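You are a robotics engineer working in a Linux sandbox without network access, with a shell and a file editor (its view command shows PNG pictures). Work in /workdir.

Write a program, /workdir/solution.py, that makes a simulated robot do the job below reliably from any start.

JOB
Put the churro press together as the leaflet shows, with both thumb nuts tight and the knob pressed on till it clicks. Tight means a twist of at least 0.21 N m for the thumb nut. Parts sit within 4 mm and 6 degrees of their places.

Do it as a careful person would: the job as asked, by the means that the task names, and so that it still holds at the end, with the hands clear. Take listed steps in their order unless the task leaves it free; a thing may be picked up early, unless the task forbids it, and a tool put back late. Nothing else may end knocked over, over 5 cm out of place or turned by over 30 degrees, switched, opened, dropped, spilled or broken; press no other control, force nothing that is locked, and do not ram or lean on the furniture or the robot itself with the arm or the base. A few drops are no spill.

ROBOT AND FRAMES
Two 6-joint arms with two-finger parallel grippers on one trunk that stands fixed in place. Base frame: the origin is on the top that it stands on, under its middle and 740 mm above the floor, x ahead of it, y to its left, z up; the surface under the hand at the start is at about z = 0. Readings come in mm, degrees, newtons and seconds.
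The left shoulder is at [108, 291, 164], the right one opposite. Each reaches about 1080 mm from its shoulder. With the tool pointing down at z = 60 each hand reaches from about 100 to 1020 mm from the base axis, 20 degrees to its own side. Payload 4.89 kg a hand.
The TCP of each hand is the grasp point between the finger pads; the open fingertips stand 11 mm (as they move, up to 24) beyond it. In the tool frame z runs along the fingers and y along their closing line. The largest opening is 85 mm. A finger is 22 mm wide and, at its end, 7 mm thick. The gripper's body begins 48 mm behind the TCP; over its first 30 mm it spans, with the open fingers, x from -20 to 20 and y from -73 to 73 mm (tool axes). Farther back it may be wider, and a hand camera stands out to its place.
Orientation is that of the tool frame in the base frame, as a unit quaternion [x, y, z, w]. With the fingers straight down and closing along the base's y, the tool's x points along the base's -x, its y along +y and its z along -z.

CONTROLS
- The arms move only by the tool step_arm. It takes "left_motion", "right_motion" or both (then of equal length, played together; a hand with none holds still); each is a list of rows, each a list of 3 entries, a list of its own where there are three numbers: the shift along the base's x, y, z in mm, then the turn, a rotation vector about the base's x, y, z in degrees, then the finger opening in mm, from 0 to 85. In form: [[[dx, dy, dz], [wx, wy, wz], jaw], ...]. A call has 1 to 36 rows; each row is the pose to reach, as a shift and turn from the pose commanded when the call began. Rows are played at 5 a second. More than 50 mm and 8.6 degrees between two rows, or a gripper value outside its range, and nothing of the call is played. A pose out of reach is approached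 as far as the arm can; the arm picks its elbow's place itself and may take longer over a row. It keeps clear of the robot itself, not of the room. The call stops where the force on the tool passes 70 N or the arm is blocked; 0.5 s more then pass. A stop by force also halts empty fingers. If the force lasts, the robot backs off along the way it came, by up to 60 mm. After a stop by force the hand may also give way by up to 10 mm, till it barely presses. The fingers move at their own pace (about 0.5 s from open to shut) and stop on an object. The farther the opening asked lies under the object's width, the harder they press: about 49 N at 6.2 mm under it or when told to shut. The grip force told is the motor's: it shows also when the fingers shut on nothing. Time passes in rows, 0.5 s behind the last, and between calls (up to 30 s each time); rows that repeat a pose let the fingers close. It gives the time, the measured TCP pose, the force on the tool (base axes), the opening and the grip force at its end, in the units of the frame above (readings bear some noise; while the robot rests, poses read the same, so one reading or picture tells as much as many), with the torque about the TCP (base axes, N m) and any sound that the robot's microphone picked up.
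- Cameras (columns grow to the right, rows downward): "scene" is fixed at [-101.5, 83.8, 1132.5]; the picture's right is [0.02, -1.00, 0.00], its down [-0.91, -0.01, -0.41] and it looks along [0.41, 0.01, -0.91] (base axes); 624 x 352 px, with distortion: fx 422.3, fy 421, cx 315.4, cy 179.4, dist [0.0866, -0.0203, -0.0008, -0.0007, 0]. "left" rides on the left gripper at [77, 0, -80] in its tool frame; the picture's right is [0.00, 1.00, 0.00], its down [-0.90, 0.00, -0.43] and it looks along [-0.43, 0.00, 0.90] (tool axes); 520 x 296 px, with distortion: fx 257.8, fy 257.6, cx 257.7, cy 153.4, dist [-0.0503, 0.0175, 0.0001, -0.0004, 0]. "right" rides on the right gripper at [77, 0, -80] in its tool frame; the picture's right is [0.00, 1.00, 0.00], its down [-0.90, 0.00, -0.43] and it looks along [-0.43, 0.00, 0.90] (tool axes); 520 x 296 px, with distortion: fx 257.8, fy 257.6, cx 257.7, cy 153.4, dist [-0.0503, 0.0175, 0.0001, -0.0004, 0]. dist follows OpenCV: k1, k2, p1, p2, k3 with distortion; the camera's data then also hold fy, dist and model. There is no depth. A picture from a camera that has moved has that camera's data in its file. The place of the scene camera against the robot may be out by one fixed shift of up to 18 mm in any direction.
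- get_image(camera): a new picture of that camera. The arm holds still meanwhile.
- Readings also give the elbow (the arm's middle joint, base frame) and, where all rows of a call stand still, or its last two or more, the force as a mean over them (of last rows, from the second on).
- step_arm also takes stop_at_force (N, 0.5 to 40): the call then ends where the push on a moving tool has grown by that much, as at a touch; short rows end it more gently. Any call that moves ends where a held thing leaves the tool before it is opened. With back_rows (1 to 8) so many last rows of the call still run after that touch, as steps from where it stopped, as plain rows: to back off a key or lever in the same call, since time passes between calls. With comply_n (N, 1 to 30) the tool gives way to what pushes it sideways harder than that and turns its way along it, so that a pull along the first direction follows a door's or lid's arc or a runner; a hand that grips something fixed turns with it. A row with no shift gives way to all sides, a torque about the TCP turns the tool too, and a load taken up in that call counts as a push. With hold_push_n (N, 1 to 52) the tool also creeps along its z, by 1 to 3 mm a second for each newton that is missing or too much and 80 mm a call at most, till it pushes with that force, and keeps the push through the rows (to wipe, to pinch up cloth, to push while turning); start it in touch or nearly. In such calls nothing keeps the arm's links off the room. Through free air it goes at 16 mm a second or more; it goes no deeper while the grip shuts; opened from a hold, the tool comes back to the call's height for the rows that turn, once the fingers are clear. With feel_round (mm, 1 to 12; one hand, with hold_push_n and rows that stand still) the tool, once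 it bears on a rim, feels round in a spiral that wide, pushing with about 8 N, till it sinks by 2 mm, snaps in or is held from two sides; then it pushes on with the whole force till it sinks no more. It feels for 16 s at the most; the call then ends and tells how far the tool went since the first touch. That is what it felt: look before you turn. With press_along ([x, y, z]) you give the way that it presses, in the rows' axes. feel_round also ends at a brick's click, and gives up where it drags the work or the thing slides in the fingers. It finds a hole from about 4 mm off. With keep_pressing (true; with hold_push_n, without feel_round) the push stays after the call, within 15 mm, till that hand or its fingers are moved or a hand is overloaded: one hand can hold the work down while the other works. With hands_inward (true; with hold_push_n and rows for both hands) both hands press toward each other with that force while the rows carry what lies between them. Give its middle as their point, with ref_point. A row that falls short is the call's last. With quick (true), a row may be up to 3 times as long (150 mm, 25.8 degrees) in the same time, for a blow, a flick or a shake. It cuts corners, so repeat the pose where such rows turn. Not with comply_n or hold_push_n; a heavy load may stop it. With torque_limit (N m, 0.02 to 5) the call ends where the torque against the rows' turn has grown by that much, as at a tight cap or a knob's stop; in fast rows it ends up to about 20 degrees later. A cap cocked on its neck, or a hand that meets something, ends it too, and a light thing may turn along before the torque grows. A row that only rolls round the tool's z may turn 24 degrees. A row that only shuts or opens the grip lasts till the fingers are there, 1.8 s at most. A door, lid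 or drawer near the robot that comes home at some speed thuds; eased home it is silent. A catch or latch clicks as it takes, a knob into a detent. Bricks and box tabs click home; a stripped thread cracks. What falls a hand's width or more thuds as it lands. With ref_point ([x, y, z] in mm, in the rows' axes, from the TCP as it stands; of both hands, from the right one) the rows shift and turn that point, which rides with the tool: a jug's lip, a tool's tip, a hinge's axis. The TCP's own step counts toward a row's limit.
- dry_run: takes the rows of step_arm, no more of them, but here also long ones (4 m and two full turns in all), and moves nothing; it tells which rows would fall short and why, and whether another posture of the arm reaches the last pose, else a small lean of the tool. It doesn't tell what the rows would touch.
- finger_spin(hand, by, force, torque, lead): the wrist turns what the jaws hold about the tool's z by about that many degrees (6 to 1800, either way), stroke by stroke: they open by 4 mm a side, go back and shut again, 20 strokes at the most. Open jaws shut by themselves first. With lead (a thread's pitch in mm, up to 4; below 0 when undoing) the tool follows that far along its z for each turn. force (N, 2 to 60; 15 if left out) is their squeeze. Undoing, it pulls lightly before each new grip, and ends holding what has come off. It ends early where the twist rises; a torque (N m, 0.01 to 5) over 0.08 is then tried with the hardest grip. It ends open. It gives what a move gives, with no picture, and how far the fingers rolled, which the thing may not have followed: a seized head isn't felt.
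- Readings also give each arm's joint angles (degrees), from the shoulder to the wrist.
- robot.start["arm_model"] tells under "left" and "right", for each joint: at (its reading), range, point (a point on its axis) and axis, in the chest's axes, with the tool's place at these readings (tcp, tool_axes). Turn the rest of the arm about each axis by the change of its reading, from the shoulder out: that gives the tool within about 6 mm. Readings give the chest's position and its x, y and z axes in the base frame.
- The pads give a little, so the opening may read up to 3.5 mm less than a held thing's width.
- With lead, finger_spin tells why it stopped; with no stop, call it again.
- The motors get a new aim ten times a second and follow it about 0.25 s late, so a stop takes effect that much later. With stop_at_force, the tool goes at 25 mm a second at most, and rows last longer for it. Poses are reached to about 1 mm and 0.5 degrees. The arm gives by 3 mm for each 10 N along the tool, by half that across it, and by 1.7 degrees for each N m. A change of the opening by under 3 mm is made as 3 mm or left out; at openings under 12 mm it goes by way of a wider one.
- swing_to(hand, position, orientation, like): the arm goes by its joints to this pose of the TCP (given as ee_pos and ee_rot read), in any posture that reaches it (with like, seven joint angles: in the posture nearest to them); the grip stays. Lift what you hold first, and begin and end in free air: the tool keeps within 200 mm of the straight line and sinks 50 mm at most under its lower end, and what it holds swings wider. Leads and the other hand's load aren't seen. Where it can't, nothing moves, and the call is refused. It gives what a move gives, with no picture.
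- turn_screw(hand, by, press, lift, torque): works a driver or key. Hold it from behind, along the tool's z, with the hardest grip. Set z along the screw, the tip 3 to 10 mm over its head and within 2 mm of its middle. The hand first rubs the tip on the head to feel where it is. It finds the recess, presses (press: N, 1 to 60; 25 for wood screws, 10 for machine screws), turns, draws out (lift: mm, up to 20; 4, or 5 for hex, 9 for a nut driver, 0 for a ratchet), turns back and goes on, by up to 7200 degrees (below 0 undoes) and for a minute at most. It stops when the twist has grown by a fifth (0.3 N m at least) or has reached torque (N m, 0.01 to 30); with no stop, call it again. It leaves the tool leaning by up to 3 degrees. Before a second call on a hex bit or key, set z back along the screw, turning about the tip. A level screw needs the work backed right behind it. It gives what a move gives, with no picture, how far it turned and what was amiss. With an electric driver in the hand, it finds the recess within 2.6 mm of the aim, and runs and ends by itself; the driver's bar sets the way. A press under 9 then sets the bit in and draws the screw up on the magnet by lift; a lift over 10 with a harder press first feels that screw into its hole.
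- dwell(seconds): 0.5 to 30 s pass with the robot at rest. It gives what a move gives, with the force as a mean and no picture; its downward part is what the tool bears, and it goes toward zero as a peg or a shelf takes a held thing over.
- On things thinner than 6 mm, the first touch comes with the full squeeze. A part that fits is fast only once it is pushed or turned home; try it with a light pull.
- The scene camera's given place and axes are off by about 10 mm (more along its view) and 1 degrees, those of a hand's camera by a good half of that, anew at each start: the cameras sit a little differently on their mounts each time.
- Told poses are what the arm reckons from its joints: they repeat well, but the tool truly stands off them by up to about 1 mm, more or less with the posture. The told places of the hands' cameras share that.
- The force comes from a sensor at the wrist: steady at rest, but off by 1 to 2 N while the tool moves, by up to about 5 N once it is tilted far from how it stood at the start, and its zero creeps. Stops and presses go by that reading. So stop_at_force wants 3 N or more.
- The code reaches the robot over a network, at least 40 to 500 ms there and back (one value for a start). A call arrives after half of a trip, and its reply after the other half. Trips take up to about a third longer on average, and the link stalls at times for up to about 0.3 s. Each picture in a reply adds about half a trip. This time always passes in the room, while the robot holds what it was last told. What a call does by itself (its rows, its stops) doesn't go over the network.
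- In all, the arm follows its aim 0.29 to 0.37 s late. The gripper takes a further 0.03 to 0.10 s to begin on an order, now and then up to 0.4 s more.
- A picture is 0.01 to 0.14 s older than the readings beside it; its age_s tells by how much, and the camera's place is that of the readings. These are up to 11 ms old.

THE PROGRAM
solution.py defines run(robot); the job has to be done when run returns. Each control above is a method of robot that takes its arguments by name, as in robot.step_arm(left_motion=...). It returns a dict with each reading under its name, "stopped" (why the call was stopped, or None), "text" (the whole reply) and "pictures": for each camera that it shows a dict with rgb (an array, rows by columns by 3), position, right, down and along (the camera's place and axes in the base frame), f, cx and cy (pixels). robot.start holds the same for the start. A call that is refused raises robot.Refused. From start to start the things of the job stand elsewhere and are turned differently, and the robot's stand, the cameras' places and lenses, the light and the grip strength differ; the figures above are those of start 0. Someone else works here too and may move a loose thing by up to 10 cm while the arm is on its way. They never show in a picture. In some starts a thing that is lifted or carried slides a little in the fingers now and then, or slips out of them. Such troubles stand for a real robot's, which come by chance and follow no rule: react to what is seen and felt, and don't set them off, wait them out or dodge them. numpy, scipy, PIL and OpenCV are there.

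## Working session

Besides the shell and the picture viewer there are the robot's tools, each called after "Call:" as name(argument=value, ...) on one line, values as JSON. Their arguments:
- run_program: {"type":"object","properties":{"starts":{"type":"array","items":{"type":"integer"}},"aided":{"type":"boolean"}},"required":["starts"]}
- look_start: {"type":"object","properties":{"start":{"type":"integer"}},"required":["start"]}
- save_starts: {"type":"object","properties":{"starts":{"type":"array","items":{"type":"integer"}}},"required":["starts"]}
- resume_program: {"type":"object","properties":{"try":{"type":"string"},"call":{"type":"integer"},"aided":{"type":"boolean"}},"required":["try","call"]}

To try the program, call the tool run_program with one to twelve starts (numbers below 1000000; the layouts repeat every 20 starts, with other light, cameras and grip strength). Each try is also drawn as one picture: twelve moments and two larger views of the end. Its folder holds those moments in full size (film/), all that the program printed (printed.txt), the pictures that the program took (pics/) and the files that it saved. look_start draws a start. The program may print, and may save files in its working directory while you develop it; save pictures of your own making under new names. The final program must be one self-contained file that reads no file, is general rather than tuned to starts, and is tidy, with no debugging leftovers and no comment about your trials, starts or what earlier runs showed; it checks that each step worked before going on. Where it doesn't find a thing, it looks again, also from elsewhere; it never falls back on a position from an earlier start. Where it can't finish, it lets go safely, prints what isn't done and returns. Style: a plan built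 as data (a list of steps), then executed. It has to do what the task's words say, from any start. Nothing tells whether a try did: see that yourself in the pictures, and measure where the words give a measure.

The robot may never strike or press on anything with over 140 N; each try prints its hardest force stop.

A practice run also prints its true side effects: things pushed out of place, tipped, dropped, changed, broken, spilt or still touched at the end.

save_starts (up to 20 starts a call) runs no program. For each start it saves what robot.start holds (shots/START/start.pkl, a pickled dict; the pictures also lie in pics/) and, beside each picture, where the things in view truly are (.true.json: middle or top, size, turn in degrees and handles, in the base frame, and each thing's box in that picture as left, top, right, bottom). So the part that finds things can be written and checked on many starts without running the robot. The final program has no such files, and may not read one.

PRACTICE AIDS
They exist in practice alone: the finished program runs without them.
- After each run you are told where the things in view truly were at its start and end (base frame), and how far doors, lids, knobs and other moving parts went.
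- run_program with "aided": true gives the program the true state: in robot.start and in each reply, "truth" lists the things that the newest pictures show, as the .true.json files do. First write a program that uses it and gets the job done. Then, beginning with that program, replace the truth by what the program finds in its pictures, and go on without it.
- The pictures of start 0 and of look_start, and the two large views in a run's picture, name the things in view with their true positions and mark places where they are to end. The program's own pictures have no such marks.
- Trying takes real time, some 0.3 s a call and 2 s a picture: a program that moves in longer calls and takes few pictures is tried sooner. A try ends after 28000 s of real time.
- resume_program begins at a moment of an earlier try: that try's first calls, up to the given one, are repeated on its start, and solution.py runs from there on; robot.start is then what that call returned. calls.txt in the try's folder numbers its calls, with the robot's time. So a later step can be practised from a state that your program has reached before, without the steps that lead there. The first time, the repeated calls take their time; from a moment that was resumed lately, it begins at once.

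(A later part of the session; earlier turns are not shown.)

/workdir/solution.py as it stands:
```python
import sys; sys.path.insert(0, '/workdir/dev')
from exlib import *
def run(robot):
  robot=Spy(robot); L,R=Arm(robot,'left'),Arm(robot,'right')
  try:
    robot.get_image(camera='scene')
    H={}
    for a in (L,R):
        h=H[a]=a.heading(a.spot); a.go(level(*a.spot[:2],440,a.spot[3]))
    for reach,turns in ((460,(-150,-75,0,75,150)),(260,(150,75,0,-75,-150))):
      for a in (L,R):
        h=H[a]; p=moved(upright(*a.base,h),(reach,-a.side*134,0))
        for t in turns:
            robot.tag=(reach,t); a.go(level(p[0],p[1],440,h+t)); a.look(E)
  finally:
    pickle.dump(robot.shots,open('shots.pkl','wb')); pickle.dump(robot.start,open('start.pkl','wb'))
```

Call:
run_program(starts=[100,101,102,103,104,105,106,107,108,109], aided=true)

```text
start 100: the program ran to its end; ended at 62 s after 43 calls; force stops 0; side effects: none; picture: runs/019_start100/film.png
truly, at the start (base frame, mm): star nozzle middle [288.0, 293.0, 12.0], turned 153.0 degrees; press barrel middle [308.0, -115.0, 50.0], turned 32.0 degrees; plunger middle [304.0, 215.0, 83.0], turned -88.0 degrees; yoke bar middle [15.0, -195.0, 6.0], turned -138.0 degrees; thumb nut middle [251.0, -255.0, 8.0], turned 95.0 degrees; thumb nut middle [377.0, 12.0, 8.0], turned -134.0 degrees; plunger knob middle [104.0, -47.0, 17.0], turned 132.0 degrees; leaflet middle [546.0, 27.0, 133.0], turned -92.0 degrees
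truly, at the end (base frame, mm): star nozzle middle [288.0, 293.0, 12.0], turned 153.0 degrees; press barrel middle [308.0, -115.0, 50.0], turned 32.0 degrees; plunger middle [304.0, 215.0, 83.0], turned -88.0 degrees; yoke bar middle [15.0, -195.0, 6.0], turned -138.0 degrees; thumb nut middle [251.0, -255.0, 8.0], turned 95.0 degrees; thumb nut middle [377.0, 12.0, 8.0], turned -134.0 degrees; plunger knob middle [104.0, -47.0, 17.0], turned 132.0 degrees
 [-0.1, 0.6, 0.3] T [-0.07, -0.03, 0.0] w 85.2 0.0  {'head pan, tilt': [1.4, 71.2]}
  9.8 step_arm l  [533.6, 345.7, 440.3] F [0.1, 0.8, -0.1] T [-0.1, 0.0, 0.0] w 85.2 0.0  {'head pan, tilt': [1.4, 71.2]}
  12.8 step_arm l  [533.5, 345.2, 440.1] F [-0.2, 0.3, -0.2] T [-0.02, -0.04, 0.01] w 85.2 0.0  {'head pan, tilt': [1.4, 71.2]}
  15.6 step_arm l  [533.7, 345.3, 439.7] F [-0.3, 0.2, 0.1] T [-0.03, -0.05, 0.01] w 85.2 0.0  {'head pan, tilt': [1.4, 71.2]}
  18.6 step_arm l  [533.6, 345.3, 440.2] F [0.2, 0.3, -0.1] T [-0.05, 0.03, 0.01] w 85.2 0.1  {'head pan, tilt': [1.4, 71.2]}
  22.7 step_arm r  [434.4, -120.5, 440.5] F [0.3, -0.1, 0.2] T [0.03, 0.06, 0.0] w 85.2 0.0  {'head pan, tilt': [1.4, 71.2]}
  25.8 step_arm r  [434.4, -121.3, 440.0] F [-0.2, -0.1, -0.3] T [-0.01, -0.03, 0.0] w 85.2 0.0  {'head pan, tilt': [1.4, 71.2]}
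  28.7 step_arm r  [434.4, -121.1, 440.0] F [-0.6, 0.1, 0.0] T [-0.02, -0.09, 0.01] w 85.2 0.0  {'head pan, tilt': [1.4, 71.2]}
  31.6 step_arm r  [434.4, -121.1, 439.8] F [-0.5, -0.9, -0.4] T [0.13, -0.07, 0.01] w 85.2 0.1  {'head pan, tilt': [1.4, 71.2]}
  34.5 step_arm r  [434.4, -120.9, 439.6] F [-0.3, 0.3, -0.2] T [-0.04, -0.04, 0.0] w 85.2 0.0  {'head pan, tilt': [1.4, 71.2]}
  36.6 step_arm l  [334.5, 320.2, 439.9] F [0.0, 0.9, 0.1] T [-0.11, 0.0, -0.02] w 85.2 0.0  {'head pan, tilt': [1.4, 71.2]}
  39.5 step_arm l  [334.9, 320.1, 439.6] F [0.5, 0.7, -0.8] T [-0.08, 0.07, -0.01] w 85.2 0.1  {'head pan, tilt': [1.4, 71.2]}
  42.4 step_arm l  [335.0, 320.7, 440.0] F [0.0, 0.1, -0.2] T [0.0, -0.01, -0.01] w 85.2 0.1  {'head pan, tilt': [1.4, 71.2]}
  45.3 step_arm l  [335.6, 320.4, 440.1] F [-0.2, 0.0, -0.4] T [0.02, -0.05, -0.01] w 85.2 0.0  {'head pan, tilt': [1.4, 71.2]}
  48.2 step_arm l  [335.1, 320.3, 440.1] F [0.3, 0.3, -0.2] T [-0.03, 0.03, -0.01] w 85.2 0.1  {'head pan, tilt': [1.4, 71.2]}
  50.3 step_arm r  [249.8, -197.2, 439.6] F [-0.1, 0.5, -0.2] T [-0.07, -0.01, 0.01] w 85.2 0.1  {'head pan, tilt': [1.4, 71.2]}
  53.2 step_arm r  [249.6, -197.3, 439.9] F [-0.6, 0.1, -0.2] T [-0.03, -0.09, 0.01] w 85.2 0.0  {'head pan, tilt': [1.4, 71.2]}
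  56.1 step_arm r  [249.3, -197.4, 440.1] F [-0.4, 0.5, -0.3] T [-0.08, -0.05, 0.01] w 85.2 0.1  {'head pan, tilt': [1.4, 71.2]}
  59.0 step_arm r  [249.5, -197.3, 439.9] F [0.3, 0.6, 0.5] T [-0.09, 0.03, 0.01] w 85.2 0.1  {'head pan, tilt': [1.4, 71.2]}
  61.9 step_arm r  [249.6, -197.4, 440.3] F [-0.9, 0.2, 0.1] T [-0.03, -0.13, 0.01] w 85.2 0.2  {'head pan, tilt': [1.4, 71.2]}

start 101: the program ran to its end; ended at 71 s after 43 calls; force stops 0; side effects: none; picture: runs/019_start101/film.png
truly, at the start (base frame, mm): star nozzle middle [359.0, 283.0, 12.0], turned -67.0 degrees; press barrel middle [409.0, 440.0, 50.0], turned 29.0 degrees; plunger middle [118.0, 278.0, 83.0], turned -24.0 degrees; yoke bar middle [484.0, 130.0, 6.0], turned -121.0 degrees; thumb nut middle [252.0, 197.0, 8.0], turned -141.0 degrees; thumb nut middle [412.0, -120.0, 8.0], turned -131.0 degrees; plunger knob middle [210.0, -195.0, 17.0], turned 8.0 degrees; leaflet middle [659.0, 141.0, 133.0], turned -86.0 degrees
truly, at the end (base frame, mm): star nozzle middle [359.0, 283.0, 12.0], turned -67.0 degrees; press barrel middle [409.0, 440.0, 50.0], turned 29.0 degrees; plunger middle [118.0, 278.0, 83.0], turned -24.0 degrees; yoke bar middle [484.0, 130.0, 6.0], turned -121.0 degrees; thumb nut middle [252.0, 197.0, 8.0], turned -141.0 degrees; thumb nut middle [412.0, -120.0, 8.0], turned -131.0 degrees; plunger knob middle [210.0, -195.0, 17.0], turned 8.0 degrees; wooden ring middle [280.0, 320.0, 10.0], turned -90.0 degrees
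  2.0 step_arm l  [634.5, 134.2, 439.9] F [0.1, 0.0, 0.0] T [0.01, 0.03, -0.02] w 85.3 0.1  
  3.6 step_arm r  [652.8, -281.9, 440.0] F [-0.5, -0.1, -0.3] T [0.02, -0.07, -0.01] w 85.3 0.1  
  8.7 step_arm l  [472.7, 175.8, 440.6] F [0.5, -0.3, 0.6] T [0.06, 0.1, 0.0] w 85.3 0.0  
  11.9 step_arm l  [472.2, 176.3, 439.9] F [0.0, -0.1, -0.1] T [0.0, 0.02, -0.01] w 85.3 0.1  
  15.2 step_arm l  [472.6, 176.3, 439.8] F [-0.2, -0.7, 0.6] T [0.08, -0.02, 0.0] w 85.3 0.0  
  18.4 step_arm l  [472.0, 176.0, 439.5] F [-0.7, -0.6, 0.5] T [0.08, -0.08, -0.01] w 85.3 0.1  
  21.6 step_arm l  [472.0, 176.0, 440.0] F [-0.2, -0.3, 0.3] T [0.03, -0.02, 0.0] w 85.3 0.0  
  26.7 step_arm r  [519.0, -282.9, 440.1] F [-0.1, 0.2, 0.2] T [-0.02, -0.01, 0.0] w 85.3 0.2  
  30.0 step_arm r  [518.7, -281.9, 439.9] F [0.3, 0.1, -0.1] T [-0.03, 0.03, -0.02] w 85.3 0.1  
  33.2 step_arm r  [519.0, -282.4, 439.8] F [0.1, 0.0, -0.5] T [0.0, 0.01, -0.02] w 85.3 0.1  
  36.5 step_arm r  [518.6, -282.6, 439.7] F [0.0, 0.0, 0.1] T [0.02, 0.02, -0.03] w 85.3 0.0  
  39.8 step_arm r  [518.6, -282.4, 439.6] F [-0.5, 0.0, 0.1] T [0.0, -0.07, -0.02] w 85.3 0.2  
  42.0 step_arm l  [277.3, 226.2, 439.5] F [0.6, 0.0, 0.6] T [0.01, 0.1, -0.01] w 85.3 0.0  
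  45.2 step_arm l  [278.3, 225.5, 440.0] F [-0.2, 0.3, 0.7] T [-0.04, -0.01, 0.0] w 85.3 0.0  
  48.5 step_arm l  [278.2, 225.4, 440.3] F [0.0, -0.5, 0.5] T [0.06, 0.0, -0.01] w 85.3 0.1  
  51.7 step_arm l  [278.2, 225.3, 439.9] F [-0.4, -0.1, 0.6] T [0.0, -0.03, 0.0] w 85.3 0.1  
  55.0 step_arm l  [278.0, 225.6, 440.4] F [-0.5, -0.3, -0.1] T [0.06, -0.06, 0.0] w 85.3 0.0  
  57.2 step_arm r  [318.1, -283.7, 439.4] F [-0.2, 0.3, 0.0] T [-0.04, -0.01, -0.02] w 85.3 0.0  
  60.4 step_arm r  [318.9, -284.6, 440.0] F [-0.6, 0.6, -0.3] T [-0.08, -0.08, -0.02] w 85.3 0.0  
  63.6 step_arm r  [318.7, -284.2, 439.7] F [0.1, 0.6, -0.1] T [-0.08, 0.02, -0.03] w 85.3 0.1  
  66.8 step_arm r  [318.7, -284.3, 440.1] F [-0.5, 0.6, 0.1] T [-0.09, -0.05, -0.03] w 85.3 0.1  
  70.1 step_arm r  [318.7, -284.3, 439.8] F [-0.4, 0.2, 0.0] T [-0.02, -0.04, -0.03] w 85.3 0.0

start 102: the program ran to its end; ended at 68 s after 43 calls; force stops 0; side effects: none; picture: runs/019_start102/film.png
truly, at the start (base frame, mm): star nozzle middle [415.0, 188.0, 12.0], turned -24.0 degrees; press barrel middle [357.0, -154.0, 50.0], turned 103.0 degrees; plunger middle [458.0, 287.0, 83.0], turned -166.0 degrees; yoke bar middle [493.0, -193.0, 6.0], turned 22.0 degrees; thumb nut middle [221.0, -136.0, 8.0], turned -76.0 degrees; thumb nut middle [230.0, -215.0, 8.0], turned 111.0 degrees; plunger knob middle [354.0, -445.0, 17.0], turned -144.0 degrees; leaflet middle [630.0, 90.0, 133.0], turned -86.0 degrees; wooden ring middle [280.0, 170.0, 10.0], turned -90.0 degrees
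truly, at the end (base frame, mm): star nozzle middle [415.0, 188.0, 12.0], turned -24.0 degrees; press barrel middle [357.0, -154.0, 50.0], turned 103.0 degrees; plunger middle [458.0, 287.0, 83.0], turned -166.0 degrees; yoke bar middle [493.0, -193.0, 6.0], turned 22.0 degrees; thumb nut middle [221.0, -136.0, 8.0], turned -76.0 degrees; thumb nut middle [230.0, -215.0, 8.0], turned 111.0 degrees; plunger knob middle [354.0, -445.0, 17.0], turned -144.0 degrees; wooden ring middle [280.0, 170.0, 10.0], turned -90.0 degrees
  1.7 step_arm l  [524.1, 200.6, 440.3] F [-1.0, -0.2, -0.6] T [0.02, -0.16, -0.01] w 85.2 0.0  
  3.1 step_arm r  [512.0, -228.2, 440.1] F [0.0, -0.1, -0.3] T [-0.01, 0.0, 0.01] w 85.2 0.0  
  8.1 step_arm l  [488.9, 206.8, 440.1] F [0.0, -1.0, 0.2] T [0.15, -0.01, 0.02] w 85.2 0.1  
  11.2 step_arm l  [489.2, 206.7, 439.9] F [0.4, -1.0, 0.6] T [0.14, 0.04, 0.0] w 85.2 0.0  
  14.4 step_arm l  [489.3, 206.2, 440.1] F [-0.3, 0.0, -0.3] T [0.01, -0.05, -0.01] w 85.2 0.1  
  17.5 step_arm l  [489.0, 206.5, 439.8] F [-0.5, -0.7, 1.0] T [0.1, -0.07, 0.0] w 85.2 0.0  
  20.7 step_arm l  [489.1, 206.5, 440.3] F [-0.7, 0.3, 0.7] T [-0.03, -0.11, -0.01] w 85.2 0.0  
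  25.4 step_arm r  [499.7, -229.4, 440.1] F [0.3, -0.3, 0.1] T [0.02, 0.08, -0.01] w 85.2 0.1  
  28.6 step_arm r  [499.7, -230.5, 439.9] F [-0.2, -0.5, 0.2] T [0.06, -0.01, 0.02] w 85.2 0.1  
  31.7 step_arm r  [499.6, -230.4, 440.4] F [-0.2, -0.3, 0.5] T [0.02, -0.02, 0.03] w 85.2 0.0  
  34.9 step_arm r  [499.5, -230.3, 440.3] F [-0.2, -0.1, 0.6] T [-0.01, -0.03, 0.01] w 85.2 0.1  
  38.0 step_arm r  [499.8, -230.8, 440.1] F [0.0, -0.5, 0.5] T [0.06, 0.02, 0.0] w 85.2 0.0  
  40.4 step_arm l  [291.7, 242.0, 439.7] F [0.6, -0.5, 0.2] T [0.08, 0.08, 0.01] w 85.2 0.1  
  43.6 step_arm l  [292.0, 241.8, 439.8] F [0.3, 0.9, 0.6] T [-0.11, 0.04, 0.0] w 85.2 0.0  
  46.7 step_arm l  [292.4, 242.1, 440.6] F [-0.2, 0.2, 0.9] T [-0.02, -0.01, 0.0] w 85.2 0.0  
  49.9 step_arm l  [292.4, 242.0, 440.3] F [-0.7, 0.3, -0.4] T [-0.05, -0.09, 0.0] w 85.2 0.1  
  53.0 step_arm l  [292.4, 241.9, 439.9] F [-0.9, -0.1, 0.7] T [0.02, -0.13, 0.0] w 85.2 0.0  
  55.2 step_arm r  [300.4, -255.8, 439.6] F [0.0, -0.6, 0.2] T [0.08, 0.0, 0.01] w 85.2 0.0  
  58.3 step_arm r  [301.0, -255.7, 440.1] F [0.2, 0.0, 0.7] T [-0.03, 0.03, -0.01] w 85.2 0.0  
  61.5 step_arm r  [300.9, -255.2, 439.7] F [0.4, -0.1, -0.2] T [-0.02, 0.05, -0.01] w 85.2 0.0  
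  64.6 step_arm r  [301.0, -255.3, 440.0] F [-0.2, -0.4, 0.5] T [0.04, -0.04, 0.0] w 85.2 0.0  
  67.8 step_arm r  [300.9, -255.3, 440.8] F [0.2, -0.5, 0.3] T [0.07, 0.05, 0.02] w 85.2 0.0

start 103: the program ran to its end; ended at 61 s after 43 calls; force stops 0; side effects: none; picture: runs/019_start103/film.png
truly, at the start (base frame, mm): star nozzle middle [252.0, -84.0, 12.0], turned 25.0 degrees; press barrel middle [490.0, -182.0, 50.0], turned -97.0 degrees; plunger middle [293.0, 187.0, 83.0], turned -92.0 degrees; yoke bar middle [261.0, -552.0, 6.0], turned 101.0 degrees; thumb nut middle [452.0, -33.0, 8.0], turned 100.0 degrees; thumb nut middle [445.0, -363.0, 8.0], turned -93.0 degrees; plunger knob middle [213.0, -263.0, 17.0], turned 24.0 degrees; leaflet middle [668.0, -124.0, 133.0], turned -89.0 degrees; wooden ring middle [280.0, 20.0, 10.0], turned -90.0 degrees
truly, at the end (base frame, mm): star nozzle middle [252.0, -84.0, 12.0], turned 25.0 degrees; press barrel middle [490.0, -182.0, 50.0], turned -97.0 degrees; plunger middle [293.0, 187.0, 83.0], turned -92.0 degrees; yoke bar middle [261.0, -552.0, 6.0], turned 101.0 degrees; thumb nut middle [452.0, -33.0, 8.0], turned 100.0 degrees; thumb nut middle [445.0, -363.0, 8.0], turned -93.0 degrees; plunger knob middle [213.0, -263.0, 17.0], turned 24.0 degrees
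  1.2 step_arm l  [558.3, 54.7, 440.7] F [-0.2, 0.3, 0.0] T [-0.05, -0.02, 0.0] w 85.1 0.0  
  2.1 step_arm r  [478.9, -293.1, 439.7] F [-0.1, -0.7, -0.3] T [0.09, -0.02, -0.01] w 85.1 0.0  
  7.2 step_arm l  [427.3, 112.6, 439.8] F [0.3, 0.0, 0.1] T [0.0, 0.03, 0.0] w 85.1 0.1  
  10.1 step_arm l  [427.4, 112.5, 439.6] F [-0.2, 0.6, -0.1] T [-0.08, -0.03, 0.01] w 85.1 0.1  
  12.9 step_arm l  [427.1, 112.5, 439.9] F [-0.5, -0.1, 0.2] T [0.01, -0.07, 0.0] w 85.1 0.1  
  15.8 step_arm l  [427.1, 112.4, 439.7] F [-0.1, 0.5, 0.0] T [-0.06, -0.02, 0.01] w 85.1 0.1  
  18.6 step_arm l  [427.0, 112.4, 440.1] F [-0.1, 0.4, 0.2] T [-0.05, -0.02, 0.01] w 85.1 0.1  
  23.2 step_arm r  [522.3, -293.8, 439.8] F [-0.2, -0.3, -0.6] T [0.03, -0.04, -0.02] w 85.1 0.0  
  26.1 step_arm r  [522.4, -293.9, 439.7] F [0.0, 0.1, -0.2] T [0.0, -0.02, 0.01] w 85.1 0.0  
  28.9 step_arm r  [522.3, -293.8, 439.4] F [-0.2, -0.5, -0.1] T [0.09, -0.04, 0.0] w 85.1 0.1  
  31.8 step_arm r  [522.3, -293.9, 439.4] F [-0.4, -0.5, -0.4] T [0.08, -0.05, 0.01] w 85.1 0.0  
  34.6 step_arm r  [522.4, -293.8, 439.3] F [-0.5, -0.6, -0.1] T [0.08, -0.07, -0.01] w 85.1 0.1  
  36.4 step_arm l  [243.6, 193.0, 439.7] F [0.2, 0.1, -0.2] T [-0.01, 0.03, 0.01] w 85.1 0.1  
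  39.3 step_arm l  [243.9, 192.8, 440.2] F [-0.2, 0.3, -0.2] T [-0.04, -0.04, 0.0] w 85.1 0.2  
  42.1 step_arm l  [244.5, 192.6, 439.9] F [-0.4, 0.6, -0.1] T [-0.1, -0.05, 0.0] w 85.1 0.2  
  45.0 step_arm l  [244.5, 192.7, 440.3] F [0.3, 0.0, 0.1] T [0.0, 0.05, 0.0] w 85.1 0.1  
  47.8 step_arm l  [244.0, 192.9, 440.0] F [-0.3, 0.3, 0.3] T [-0.05, -0.04, 0.01] w 85.1 0.1  
  49.6 step_arm r  [321.5, -290.4, 439.1] F [-0.4, -0.7, -0.3] T [0.09, -0.06, -0.01] w 85.1 0.0  
  52.5 step_arm r  [322.0, -290.5, 439.6] F [0.0, -0.2, -0.2] T [0.04, -0.02, -0.01] w 85.1 0.0  
  55.3 step_arm r  [322.0, -290.6, 439.3] F [0.3, -0.2, -0.6] T [0.03, 0.03, -0.02] w 85.1 0.1  
  58.1 step_arm r  [322.0, -290.6, 439.6] F [0.2, 0.4, -0.2] T [-0.05, 0.02, -0.01] w 85.1 0.2  
  61.0 step_arm r  [322.0, -290.6, 439.4] F [-0.5, -0.4, 0.2] T [0.06, -0.06, -0.01] w 85.1 0.1

start 104: the program ran to its end; ended at 60 s after 43 calls; force stops 0; side effects: none; picture: runs/019_start104/film.png
truly, at the start (base frame, mm): star nozzle middle [243.0, 123.0, 12.0], turned -93.0 degrees; press barrel middle [426.0, 467.0, 50.0], turned 60.0 degrees; plunger middle [515.0, 181.0, 83.0], turned -139.0 degrees; yoke bar middle [187.0, -311.0, 6.0], turned -161.0 degrees; thumb nut middle [254.0, -105.0, 8.0], turned -11.0 degrees; thumb nut middle [459.0, -112.0, 8.0], turned -125.0 degrees; plunger knob middle [390.0, -200.0, 17.0], turned -118.0 degrees; leaflet middle [664.0, 0.0, 133.0], turned -92.0 degrees
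truly, at the end (base frame, mm): star nozzle middle [243.0, 123.0, 12.0], turned -93.0 degrees; press barrel middle [426.0, 467.0, 50.0], turned 60.0 degrees; plunger middle [515.0, 181.0, 83.0], turned -139.0 degrees; yoke bar middle [187.0, -311.0, 6.0], turned -161.0 degrees; thumb nut middle [254.0, -105.0, 8.0], turned -11.0 degrees; thumb nut middle [459.0, -112.0, 8.0], turned -125.0 degrees; plunger knob middle [390.0, -200.0, 17.0], turned -118.0 degrees; wooden ring middle [280.0, 220.0, 10.0], turned -90.0 degrees
  1.4 step_arm l  [583.1, 290.6, 439.8] F [-0.1, -0.3, -0.6] T [0.07, -0.02, -0.03] w 85.2 0.1  
  2.4 step_arm r  [454.4, -137.0, 439.6] F [0.4, -0.1, 0.2] T [0.0, 0.07, 0.0] w 85.2 0.0  
  6.9 step_arm l  [521.2, 290.3, 439.9] F [0.6, -0.4, 0.0] T [0.08, 0.05, -0.03] w 85.2 0.2  
  9.8 step_arm l  [521.2, 290.4, 439.9] F [0.3, -0.3, 0.1] T [0.03, 0.02, -0.01] w 85.2 0.0  
  12.6 step_arm l  [521.3, 289.9, 440.2] F [0.2, -0.2, 0.1] T [0.06, 0.01, -0.02] w 85.2 0.1  
  15.4 step_arm l  [520.9, 289.6, 439.8] F [-0.1, -0.2, 0.1] T [0.04, -0.04, 0.0] w 85.2 0.0  
  18.3 step_arm l  [520.9, 289.7, 439.9] F [0.0, -0.4, 0.2] T [0.05, -0.01, -0.01] w 85.2 0.1  
  22.5 step_arm r  [448.1, -139.5, 439.7] F [-0.2, 0.0, 0.2] T [0.0, -0.04, 0.01] w 85.2 0.1  
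  25.3 step_arm r  [448.0, -138.4, 439.5] F [-0.1, 0.3, 0.6] T [-0.04, -0.02, 0.04] w 85.2 0.1  
  28.2 step_arm r  [447.8, -138.4, 439.5] F [0.0, -0.4, -0.2] T [0.05, 0.01, 0.02] w 85.2 0.1  
  31.0 step_arm r  [447.8, -138.4, 439.4] F [0.3, -0.2, 0.3] T [0.02, 0.04, 0.0] w 85.2 0.0  
  33.8 step_arm r  [448.1, -138.9, 439.3] F [-0.7, 0.0, 0.3] T [0.01, -0.1, 0.02] w 85.2 0.0  
  35.7 step_arm l  [320.7, 288.1, 440.2] F [0.6, -0.2, 0.1] T [0.04, 0.07, -0.01] w 85.2 0.0  
  38.5 step_arm l  [321.3, 288.0, 439.5] F [0.5, -0.5, 0.2] T [0.06, 0.05, 0.01] w 85.2 0.2  
  41.3 step_arm l  [321.2, 287.9, 439.8] F [0.3, -0.3, -0.1] T [0.05, 0.03, 0.0] w 85.2 0.1  
  44.1 step_arm l  [321.0, 288.0, 440.4] F [0.0, -0.4, -0.4] T [0.07, -0.03, -0.01] w 85.2 0.0  
  47.0 step_arm l  [321.0, 288.4, 440.1] F [0.6, 0.1, -0.4] T [0.0, 0.03, 0.0] w 85.2 0.2  
  48.8 step_arm r  [259.2, -207.0, 439.4] F [0.5, -0.7, 0.9] T [0.09, 0.07, 0.01] w 85.2 0.1  
  51.6 step_arm r  [260.1, -206.2, 439.8] F [0.4, 0.5, -0.1] T [-0.07, 0.05, 0.01] w 85.2 0.1  
  54.5 step_arm r  [260.1, -206.3, 440.2] F [0.6, -0.6, 0.4] T [0.1, 0.05, 0.01] w 85.2 0.0  
  57.3 step_arm r  [260.2, -206.3, 440.0] F [0.5, 0.3, 0.0] T [-0.07, 0.05, 0.04] w 85.2 0.1  
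  60.1 step_arm r  [260.2, -206.4, 439.7] F [-0.2, 0.1, 0.4] T [-0.02, -0.03, 0.0] w 85.2 0.0

start 105: the program ran to its end; ended at 68 s after 43 calls; force stops 0; side effects: none; picture: runs/019_start105/film.png
truly, at the start (base frame, mm): star nozzle middle [351.0, 528.0, 12.0], turned -1.0 degrees; press barrel middle [167.0, 170.0, 50.0], turned 152.0 degrees; plunger middle [166.0, 322.0, 83.0], turned -5.0 degrees; yoke bar middle [162.0, -97.0, 6.0], turned -70.0 degrees; thumb nut middle [202.0, -210.0, 8.0], turned 32.0 degrees; thumb nut middle [438.0, -10.0, 8.0], turned -60.0 degrees; plunger knob middle [197.0, 82.0, 17.0], turned 13.0 degrees; leaflet middle [643.0, 100.0, 133.0], turned -95.0 degrees; wooden ring middle [280.0, 270.0, 10.0], turned -90.0 degrees
truly, at the end (base frame, mm): star nozzle middle [351.0, 528.0, 12.0], turned -1.0 degrees; press barrel middle [167.0, 170.0, 50.0], turned 152.0 degrees; plunger middle [166.0, 322.0, 83.0], turned -5.0 degrees; yoke bar middle [162.0, -97.0, 6.0], turned -70.0 degrees; thumb nut middle [202.0, -210.0, 8.0], turned 32.0 degrees; thumb nut middle [438.0, -10.0, 8.0], turned -60.0 degrees; plunger knob middle [197.0, 82.0, 17.0], turned 13.0 degrees; wooden ring middle [280.0, 270.0, 10.0], turned -90.0 degrees
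  1.5 step_arm l  [513.1, 282.3, 439.8] F [0.0, 0.1, 0.0] T [-0.01, 0.01, -0.01] w 85.3 0.0  
  2.9 step_arm r  [472.0, 51.0, 440.2] F [-1.1, 0.5, 0.0] T [-0.06, -0.15, -0.01] w 85.3 0.1  
  7.5 step_arm l  [518.6, 282.5, 439.7] F [0.0, 0.0, 0.1] T [0.0, 0.0, -0.01] w 85.3 0.1  
  10.7 step_arm l  [519.4, 282.3, 439.9] F [-0.3, -0.6, 0.2] T [0.08, -0.03, 0.0] w 85.3 0.0  
  13.9 step_arm l  [519.4, 282.3, 439.8] F [0.2, 0.0, 0.1] T [0.01, 0.02, -0.01] w 85.3 0.0  
  17.1 step_arm l  [519.1, 282.1, 440.5] F [0.2, -0.1, -0.5] T [0.02, 0.03, -0.01] w 85.3 0.1  
  20.3 step_arm l  [519.4, 282.2, 440.3] F [-0.7, -0.4, -0.4] T [0.05, -0.09, 0.0] w 85.3 0.2  
  24.4 step_arm r  [350.4, -38.4, 440.2] F [0.1, 0.9, -0.1] T [-0.11, 0.03, 0.0] w 85.3 0.0  
  27.6 step_arm r  [350.5, -38.7, 440.0] F [-0.8, 0.5, 0.1] T [-0.06, -0.11, 0.0] w 85.3 0.1  
  30.8 step_arm r  [350.7, -39.2, 439.8] F [-0.8, 0.6, 0.2] T [-0.07, -0.11, 0.0] w 85.3 0.1  
  34.1 step_arm r  [350.5, -39.2, 439.7] F [-0.6, 0.1, 0.5] T [0.0, -0.09, 0.0] w 85.3 0.0  
  37.3 step_arm r  [350.6, -39.6, 439.9] F [-0.1, 0.2, 0.0] T [-0.02, -0.03, -0.01] w 85.3 0.1  
  39.5 step_arm l  [319.7, 284.0, 439.2] F [-0.1, -0.6, -0.3] T [0.09, 0.0, -0.03] w 85.3 0.0  
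  42.7 step_arm l  [320.0, 283.8, 439.6] F [0.3, -0.2, -0.4] T [0.05, 0.05, -0.02] w 85.3 0.1  
  45.9 step_arm l  [319.5, 284.6, 440.3] F [0.4, -0.4, 0.2] T [0.07, 0.05, -0.01] w 85.3 0.0  
  49.1 step_arm l  [319.0, 283.6, 440.0] F [0.0, 0.1, -0.2] T [-0.02, 0.01, -0.01] w 85.3 0.1  
  52.4 step_arm l  [319.1, 283.4, 439.7] F [0.1, -0.1, 0.1] T [0.02, 0.02, -0.01] w 85.3 0.1  
  54.5 step_arm r  [190.3, -157.8, 440.0] F [0.0, 0.2, -0.2] T [-0.03, 0.03, -0.01] w 85.3 0.0  
  57.8 step_arm r  [190.1, -158.0, 440.4] F [-0.9, 0.4, 0.2] T [-0.05, -0.12, -0.01] w 85.3 0.0  
  61.0 step_arm r  [190.1, -158.0, 440.1] F [-0.2, 0.6, 0.1] T [-0.06, -0.02, 0.0] w 85.3 0.1  
  64.2 step_arm r  [190.0, -158.2, 440.7] F [0.2, 0.5, 0.4] T [-0.06, 0.03, -0.01] w 85.3 0.0  
  67.3 step_arm r  [190.0, -158.2, 440.5] F [-0.4, 0.1, -0.8] T [-0.01, -0.04, 0.0] w 85.3 0.0

start 106: the program ran to its end; ended at 68 s after 43 calls; force stops 0; side effects: none; picture: runs/019_start106/film.png
truly, at the start (base frame, mm): star nozzle middle [87.0, 204.0, 12.0], turned -145.0 degrees; press barrel middle [215.0, 48.0, 50.0], turned 3.0 degrees; yoke bar middle [352.0, -308.0, 6.0], turned -31.0 degrees; thumb nut middle [438.0, 87.0, 8.0], turned -154.0 degrees; thumb nut middle [213.0, -89.0, 8.0], turned 90.0 degrees; plunger knob middle [269.0, -148.0, 17.0], turned -6.0 degrees; leaflet middle [590.0, 87.0, 133.0], turned -90.0 degrees
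truly, at the end (base frame, mm): press barrel middle [215.0, 48.0, 50.0], turned 3.0 degrees; plunger middle [227.0, 411.0, 83.0], turned 6.0 degrees; yoke bar middle [352.0, -308.0, 6.0], turned -31.0 degrees; thumb nut middle [438.0, 87.0, 8.0], turned -154.0 degrees; thumb nut middle [213.0, -89.0, 8.0], turned 90.0 degrees; plunger knob middle [269.0, -148.0, 17.0], turned -6.0 degrees
  1.8 step_arm l  [488.4, 613.4, 439.2] F [-0.6, -0.5, -1.0] T [0.05, -0.08, -0.01] w 85.2 0.0  
  2.9 step_arm r  [387.9, 3.4, 439.7] F [0.5, -0.4, -0.4] T [0.06, 0.07, 0.0] w 85.2 0.0  
  6.6 step_arm l  [495.8, 619.8, 439.3] F [-0.5, 0.1, 0.1] T [-0.03, -0.07, -0.01] w 85.2 0.0  
  9.9 step_arm l  [495.0, 619.1, 440.7] F [0.6, 0.4, -0.3] T [-0.08, 0.1, -0.01] w 85.2 0.1  
  13.2 step_arm l  [495.0, 619.1, 440.5] F [0.4, -0.8, 0.6] T [0.13, 0.05, 0.01] w 85.2 0.0  
  16.5 step_arm l  [494.9, 619.6, 440.2] F [0.0, -0.2, 0.3] T [0.02, 0.04, -0.03] w 85.2 0.0  
  19.7 step_arm l  [495.3, 619.6, 439.9] F [0.2, -0.4, -0.5] T [0.04, 0.04, -0.01] w 85.2 0.0  
  24.0 step_arm r  [341.5, -32.8, 439.9] F [1.5, 0.1, -0.1] T [-0.02, 0.23, 0.0] w 85.2 0.0  
  27.4 step_arm r  [341.5, -32.5, 439.8] F [0.5, 0.2, 0.0] T [-0.03, 0.08, 0.0] w 85.2 0.0  
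  30.6 step_arm r  [341.4, -32.4, 439.8] F [0.8, -0.3, 0.0] T [0.06, 0.11, 0.0] w 85.2 0.2  
  33.9 step_arm r  [341.5, -33.0, 439.6] F [0.2, -0.4, -0.6] T [0.06, 0.02, 0.01] w 85.2 0.0  
  37.2 step_arm r  [341.5, -32.9, 439.6] F [0.3, -0.4, -0.4] T [0.06, 0.03, -0.01] w 85.2 0.1  
  39.4 step_arm l  [344.2, 488.6, 439.2] F [0.1, -0.3, 0.2] T [0.03, 0.03, -0.02] w 85.2 0.0  
  42.8 step_arm l  [344.5, 488.5, 439.7] F [1.2, -0.1, 0.1] T [-0.01, 0.19, 0.0] w 85.2 0.1  
  46.1 step_arm l  [344.5, 488.3, 439.5] F [0.3, -0.1, -0.2] T [0.01, 0.04, -0.01] w 85.2 0.1  
  49.3 step_arm l  [344.7, 488.2, 439.6] F [0.4, 0.0, -0.1] T [-0.01, 0.05, 0.0] w 85.2 0.1  
  52.6 step_arm l  [344.4, 489.1, 440.5] F [0.3, -0.6, 0.3] T [0.07, 0.06, -0.01] w 85.2 0.1  
  54.9 step_arm r  [182.9, -155.0, 439.3] F [-0.1, 0.0, -0.3] T [0.0, -0.02, -0.01] w 85.2 0.1  
  58.1 step_arm r  [183.1, -154.9, 439.7] F [0.3, -0.2, 0.0] T [0.04, 0.04, 0.0] w 85.2 0.0  
  61.4 step_arm r  [183.8, -154.9, 439.8] F [0.8, -0.2, -0.5] T [0.02, 0.13, 0.0] w 85.2 0.0  
  64.6 step_arm r  [183.7, -154.9, 439.8] F [0.5, -0.1, -0.9] T [0.01, 0.06, 0.0] w 85.2 0.1  
  67.9 step_arm r  [182.7, -155.5, 439.7] F [0.6, -0.4, -0.4] T [0.05, 0.1, -0.01] w 85.2 0.1

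start 107: the program ran to its end; ended at 70 s after 43 calls; force stops 0; side effects: none; picture: runs/019_start107/film.png
truly, at the start (base frame, mm): star nozzle middle [46.0, 212.0, 12.0], turned 68.0 degrees; press barrel middle [148.0, 154.0, 50.0], turned -107.0 degrees; plunger middle [251.0, 350.0, 83.0], turned 148.0 degrees; yoke bar middle [315.0, -125.0, 6.0], turned 34.0 degrees; thumb nut middle [398.0, 6.0, 8.0], turned 69.0 degrees; thumb nut middle [534.0, -64.0, 8.0], turned -7.0 degrees; plunger knob middle [218.0, -30.0, 17.0], turned -27.0 degrees; leaflet middle [610.0, 195.0, 133.0], turned -87.0 degrees; wooden ring middle [230.0, 270.0, 10.0], turned -90.0 degrees
truly, at the end (base frame, mm): star nozzle middle [46.0, 212.0, 12.0], turned 68.0 degrees; press barrel middle [148.0, 154.0, 50.0], turned -107.0 degrees; plunger middle [251.0, 350.0, 83.0], turned 148.0 degrees; yoke bar middle [315.0, -125.0, 6.0], turned 34.0 degrees; thumb nut middle [398.0, 6.0, 8.0], turned 69.0 degrees; thumb nut middle [534.0, -64.0, 8.0], turned -7.0 degrees; plunger knob middle [218.0, -30.0, 17.0], turned -27.0 degrees
  1.4 step_arm l  [400.2, 473.1, 439.8] F [0.4, 0.1, 0.4] T [-0.03, 0.08, -0.01] w 85.2 0.0  
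  3.0 step_arm r  [388.0, 15.9, 439.9] F [0.1, -0.1, 0.0] T [-0.01, 0.01, -0.01] w 85.2 0.1  
  6.9 step_arm l  [521.3, 548.3, 440.0] F [0.2, 0.0, 0.4] T [-0.01, 0.03, 0.0] w 85.2 0.1  
  10.2 step_arm l  [522.2, 547.9, 439.9] F [0.5, 0.8, 0.1] T [-0.11, 0.07, 0.0] w 85.2 0.1  
  13.6 step_arm l  [522.1, 547.9, 439.8] F [0.5, 0.5, 0.6] T [-0.07, 0.06, -0.02] w 85.2 0.1  
  17.0 step_arm l  [522.7, 548.0, 440.1] F [0.1, 0.6, -0.1] T [-0.09, 0.0, -0.01] w 85.2 0.1  
  20.4 step_arm l  [522.6, 547.9, 439.9] F [0.7, 0.4, 0.0] T [-0.06, 0.09, -0.01] w 85.2 0.0  
  24.6 step_arm r  [334.3, -27.3, 439.7] F [-0.4, 0.2, -0.1] T [-0.02, -0.03, 0.01] w 85.2 0.0  
  28.0 step_arm r  [334.4, -27.2, 440.1] F [-0.2, -0.5, -0.1] T [0.07, -0.02, -0.01] w 85.2 0.1  
  31.3 step_arm r  [334.1, -27.4, 440.0] F [-0.1, -0.4, 0.1] T [0.06, -0.03, 0.0] w 85.2 0.1  
  34.6 step_arm r  [333.9, -27.5, 439.8] F [-0.2, 0.2, 0.2] T [-0.02, -0.02, 0.0] w 85.2 0.1  
  38.0 step_arm r  [334.0, -27.3, 439.8] F [-0.8, -0.1, 0.5] T [0.0, -0.12, 0.01] w 85.2 0.0  
  40.5 step_arm l  [352.0, 442.5, 439.7] F [0.3, 0.9, 0.4] T [-0.13, 0.04, 0.0] w 85.2 0.0  
  44.0 step_arm l  [352.1, 443.2, 440.3] F [0.6, 0.6, 0.5] T [-0.08, 0.07, 0.0] w 85.2 0.1  
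  47.3 step_arm l  [352.0, 443.0, 439.9] F [0.2, 0.6, 0.3] T [-0.09, 0.03, 0.0] w 85.2 0.1  
  50.7 step_arm l  [351.3, 442.7, 440.4] F [0.0, 0.5, 0.8] T [-0.06, 0.0, -0.01] w 85.2 0.1  
  54.0 step_arm l  [351.4, 443.1, 439.9] F [0.8, 0.6, 0.5] T [-0.09, 0.1, -0.01] w 85.2 0.1  
  56.4 step_arm r  [178.4, -153.4, 439.8] F [0.2, 0.3, -0.1] T [-0.03, 0.04, 0.01] w 85.2 0.1  
  59.8 step_arm r  [178.9, -153.1, 440.2] F [-0.1, -0.2, 0.0] T [0.03, 0.01, 0.01] w 85.2 0.0  
  63.1 step_arm r  [179.1, -153.3, 439.7] F [0.1, 0.1, -0.2] T [-0.01, 0.01, 0.0] w 85.2 0.0  
  66.5 step_arm r  [178.5, -152.5, 440.0] F [-0.5, -0.2, 0.2] T [0.03, -0.07, 0.01] w 85.2 0.1  
  69.8 step_arm r  [178.7, -152.5, 439.7] F [0.2, -0.1, 0.0] T [0.01, 0.05, 0.0] w 85.2 0.1

start 108: the program ran to its end; ended at 76 s after 43 calls; force stops 0; side effects: none; picture: runs/019_start108/film.png
truly, at the start (base frame, mm): star nozzle middle [328.0, 264.0, 12.0], turned -127.0 degrees; press barrel middle [104.0, 47.0, 50.0], turned 149.0 degrees; plunger middle [408.0, 168.0, 83.0], turned 90.0 degrees; yoke bar middle [208.0, -193.0, 6.0], turned -89.0 degrees; thumb nut middle [337.0, -240.0, 8.0], turned 82.0 degrees; thumb nut middle [95.0, -97.0, 8.0], turned -113.0 degrees; plunger knob middle [288.0, -127.0, 17.0], turned 57.0 degrees; leaflet middle [550.0, 123.0, 133.0], turned -90.0 degrees
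truly, at the end (base frame, mm): star nozzle middle [328.0, 264.0, 12.0], turned -127.0 degrees; press barrel middle [104.0, 47.0, 50.0], turned 149.0 degrees; plunger middle [408.0, 168.0, 83.0], turned 90.0 degrees; yoke bar middle [208.0, -193.0, 6.0], turned -89.0 degrees; thumb nut middle [337.0, -240.0, 8.0], turned 82.0 degrees; thumb nut middle [95.0, -97.0, 8.0], turned -113.0 degrees; plunger knob middle [288.0, -127.0, 17.0], turned 57.0 degrees; wooden ring middle [180.0, 220.0, 10.0], turned -90.0 degrees
  1.6 step_arm l  [522.5, 204.3, 439.7] F [-0.2, -0.6, 0.0] T [0.07, -0.03, -0.01] w 85.3 0.0  
  3.2 step_arm r  [513.9, -224.4, 440.5] F [-0.6, 0.6, 0.3] T [-0.07, -0.07, -0.01] w 85.3 0.0  
  8.2 step_arm l  [490.4, 209.9, 439.7] F [0.3, -0.3, 0.7] T [0.04, 0.04, 0.0] w 85.3 0.1  
  11.7 step_arm l  [490.8, 209.9, 439.7] F [0.2, 0.3, 0.1] T [-0.06, 0.04, -0.01] w 85.3 0.1  
  15.4 step_arm l  [490.8, 209.7, 440.0] F [-0.1, 0.3, 0.5] T [-0.06, -0.02, -0.01] w 85.3 0.1  
  18.9 step_arm l  [490.8, 209.7, 439.7] F [0.1, 0.4, 0.2] T [-0.07, 0.0, 0.0] w 85.3 0.1  
  22.5 step_arm l  [490.8, 209.7, 439.8] F [0.2, -0.3, 0.2] T [0.03, 0.03, 0.0] w 85.3 0.1  
  27.8 step_arm r  [498.0, -226.2, 440.4] F [-0.3, -0.2, 0.6] T [0.03, -0.04, -0.01] w 85.3 0.0  
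  31.3 step_arm r  [498.5, -226.3, 440.2] F [0.1, 0.2, 0.0] T [-0.03, 0.02, -0.02] w 85.3 0.1  
  34.8 step_arm r  [498.0, -226.6, 440.1] F [0.0, 0.2, 0.2] T [-0.03, 0.01, -0.01] w 85.3 0.1  
  38.3 step_arm r  [498.1, -226.5, 439.9] F [0.1, -0.1, 0.1] T [0.01, 0.01, -0.01] w 85.3 0.1  
  41.8 step_arm r  [498.4, -226.9, 440.4] F [0.1, 0.1, -0.1] T [0.0, 0.03, -0.02] w 85.3 0.0  
  44.3 step_arm l  [292.9, 244.2, 439.6] F [0.4, 0.1, 0.2] T [0.0, 0.05, 0.0] w 85.3 0.2  
  47.8 step_arm l  [293.9, 243.8, 440.0] F [0.4, 0.1, -0.2] T [-0.02, 0.04, -0.01] w 85.3 0.0  
  51.4 step_arm l  [293.9, 243.6, 440.3] F [0.4, 0.5, 0.1] T [-0.07, 0.02, 0.0] w 85.3 0.1  
  55.2 step_arm l  [293.9, 243.5, 440.0] F [-0.5, -0.2, -0.1] T [0.03, -0.08, 0.0] w 85.3 0.0  
  58.7 step_arm l  [294.0, 243.3, 440.4] F [-0.7, -0.1, 0.1] T [0.0, -0.11, 0.0] w 85.3 0.1  
  61.2 step_arm r  [299.2, -253.7, 439.8] F [-0.7, 0.1, -0.1] T [0.0, -0.1, -0.01] w 85.3 0.1  
  64.8 step_arm r  [299.7, -253.2, 440.3] F [0.3, -0.2, 0.0] T [0.04, 0.04, -0.02] w 85.3 0.0  
  68.4 step_arm r  [299.6, -253.2, 440.0] F [-0.3, 0.2, -0.1] T [-0.03, -0.04, -0.01] w 85.3 0.1  
  72.1 step_arm r  [300.5, -253.2, 439.8] F [0.2, -0.2, -0.1] T [0.03, 0.02, 0.0] w 85.3 0.0  
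  75.6 step_arm r  [300.0, -252.6, 440.2] F [0.1, 0.0, 0.2] T [0.01, 0.02, -0.01] w 85.3 0.0

start 109: the program ran to its end; ended at 62 s after 43 calls; force stops 0; side effects: none; picture: runs/019_start109/film.png
truly, at the start (base frame, mm): star nozzle middle [429.0, 129.0, 12.0], turned -154.0 degrees; press barrel middle [183.0, 75.0, 50.0], turned 63.0 degrees; plunger middle [185.0, 190.0, 83.0], turned -93.0 degrees; yoke bar middle [416.0, -86.0, 6.0], turned -97.0 degrees; thumb nut middle [307.0, -221.0, 8.0], turned 129.0 degrees; thumb nut middle [322.0, -30.0, 8.0], turned -14.0 degrees; plunger knob middle [235.0, -42.0, 17.0], turned 171.0 degrees; leaflet middle [589.0, 44.0, 133.0], turned -87.0 degrees
truly, at the end (base frame, mm): star nozzle middle [429.0, 129.0, 12.0], turned -154.0 degrees; press barrel middle [183.0, 75.0, 50.0], turned 63.0 degrees; plunger middle [185.0, 190.0, 83.0], turned -93.0 degrees; yoke bar middle [416.0, -86.0, 6.0], turned -97.0 degrees; thumb nut middle [307.0, -221.0, 8.0], turned 129.0 degrees; thumb nut middle [322.0, -30.0, 8.0], turned -14.0 degrees; plunger knob middle [235.0, -42.0, 17.0], turned 171.0 degrees; wooden ring middle [230.0, 270.0, 10.0], turned -90.0 degrees
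  1.3 step_arm l  [470.6, 304.3, 440.6] F [0.2, -0.3, -0.1] T [0.05, 0.04, -0.02] w 85.3 0.0  
  2.5 step_arm r  [464.0, -98.4, 440.3] F [-0.4, 0.0, -0.6] T [0.0, -0.07, -0.01] w 85.3 0.0  
  7.0 step_arm l  [525.4, 306.6, 440.0] F [0.1, 0.1, -0.1] T [-0.01, -0.01, -0.01] w 85.3 0.0  
  10.0 step_arm l  [525.7, 307.5, 439.6] F [0.0, -0.3, 0.3] T [0.04, 0.01, 0.02] w 85.3 0.0  
  12.9 step_arm l  [525.8, 307.6, 440.2] F [0.4, -0.1, -0.2] T [0.02, 0.06, 0.0] w 85.3 0.1  
  15.8 step_arm l  [525.9, 307.6, 439.9] F [0.3, -0.9, 0.4] T [0.12, 0.04, 0.0] w 85.3 0.0  
  18.8 step_arm l  [525.8, 307.5, 439.7] F [0.7, -0.1, -0.6] T [0.01, 0.11, -0.01] w 85.3 0.0  
  22.9 step_arm r  [428.6, -113.8, 440.1] F [0.0, 0.8, 0.3] T [-0.11, 0.01, 0.0] w 85.3 0.1  
  25.9 step_arm r  [428.7, -113.7, 439.8] F [-0.2, 0.9, 0.0] T [-0.12, -0.03, 0.0] w 85.3 0.1  
  28.8 step_arm r  [428.8, -114.3, 439.8] F [0.2, 0.7, 0.3] T [-0.09, 0.04, 0.0] w 85.3 0.1  
  31.7 step_arm r  [428.7, -114.2, 439.6] F [-0.2, 0.7, -0.1] T [-0.09, -0.03, 0.02] w 85.3 0.1  
  34.7 step_arm r  [429.3, -113.9, 440.1] F [0.2, 0.9, 0.0] T [-0.13, 0.04, 0.01] w 85.3 0.0  
  36.6 step_arm l  [325.3, 298.1, 439.7] F [0.6, -0.6, -0.2] T [0.09, 0.1, 0.03] w 85.3 0.1  
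  39.6 step_arm l  [325.9, 298.1, 440.1] F [0.5, -0.4, 0.2] T [0.08, 0.07, -0.03] w 85.3 0.1  
  42.5 step_arm l  [325.9, 298.0, 440.4] F [0.2, -0.2, -0.4] T [0.05, 0.01, -0.01] w 85.3 0.1  
  45.5 step_arm l  [326.0, 298.5, 440.3] F [0.4, -0.1, 0.0] T [0.01, 0.06, 0.02] w 85.3 0.0  
  48.4 step_arm l  [325.8, 298.4, 440.0] F [0.5, 0.1, 0.0] T [-0.02, 0.07, 0.01] w 85.3 0.0  
  50.3 step_arm r  [245.5, -193.2, 440.2] F [-0.2, 0.2, 0.4] T [-0.02, -0.01, 0.0] w 85.3 0.1  
  53.2 step_arm r  [245.7, -193.1, 440.0] F [0.3, 0.7, -0.3] T [-0.08, 0.05, -0.01] w 85.3 0.1  
  56.2 step_arm r  [245.7, -193.2, 440.3] F [0.2, 0.3, -0.4] T [-0.04, 0.03, 0.0] w 85.3 0.0  
  59.1 step_arm r  [245.8, -193.8, 440.7] F [-0.1, 0.7, -0.1] T [-0.1, -0.02, 0.01] w 85.3 0.2  
  62.1 step_arm r  [245.8, -193.8, 440.2] F [-0.2, 0.7, -0.6] T [-0.09, -0.02, 0.01] w 85.3 0.1
```

```bash
cd /workdir; sed -i "s/^def run(robot):/def run(robot):\n  sys.stdout=open('log.txt','w')/" solution.py; head -5 solution.py
```

```text
import sys; sys.path.insert(0, '/workdir/dev')
from exlib import *
def run(robot):
  sys.stdout=open('log.txt','w')
  robot=Spy(robot); L,R=Arm(robot,'left'),Arm(robot,'right')
```

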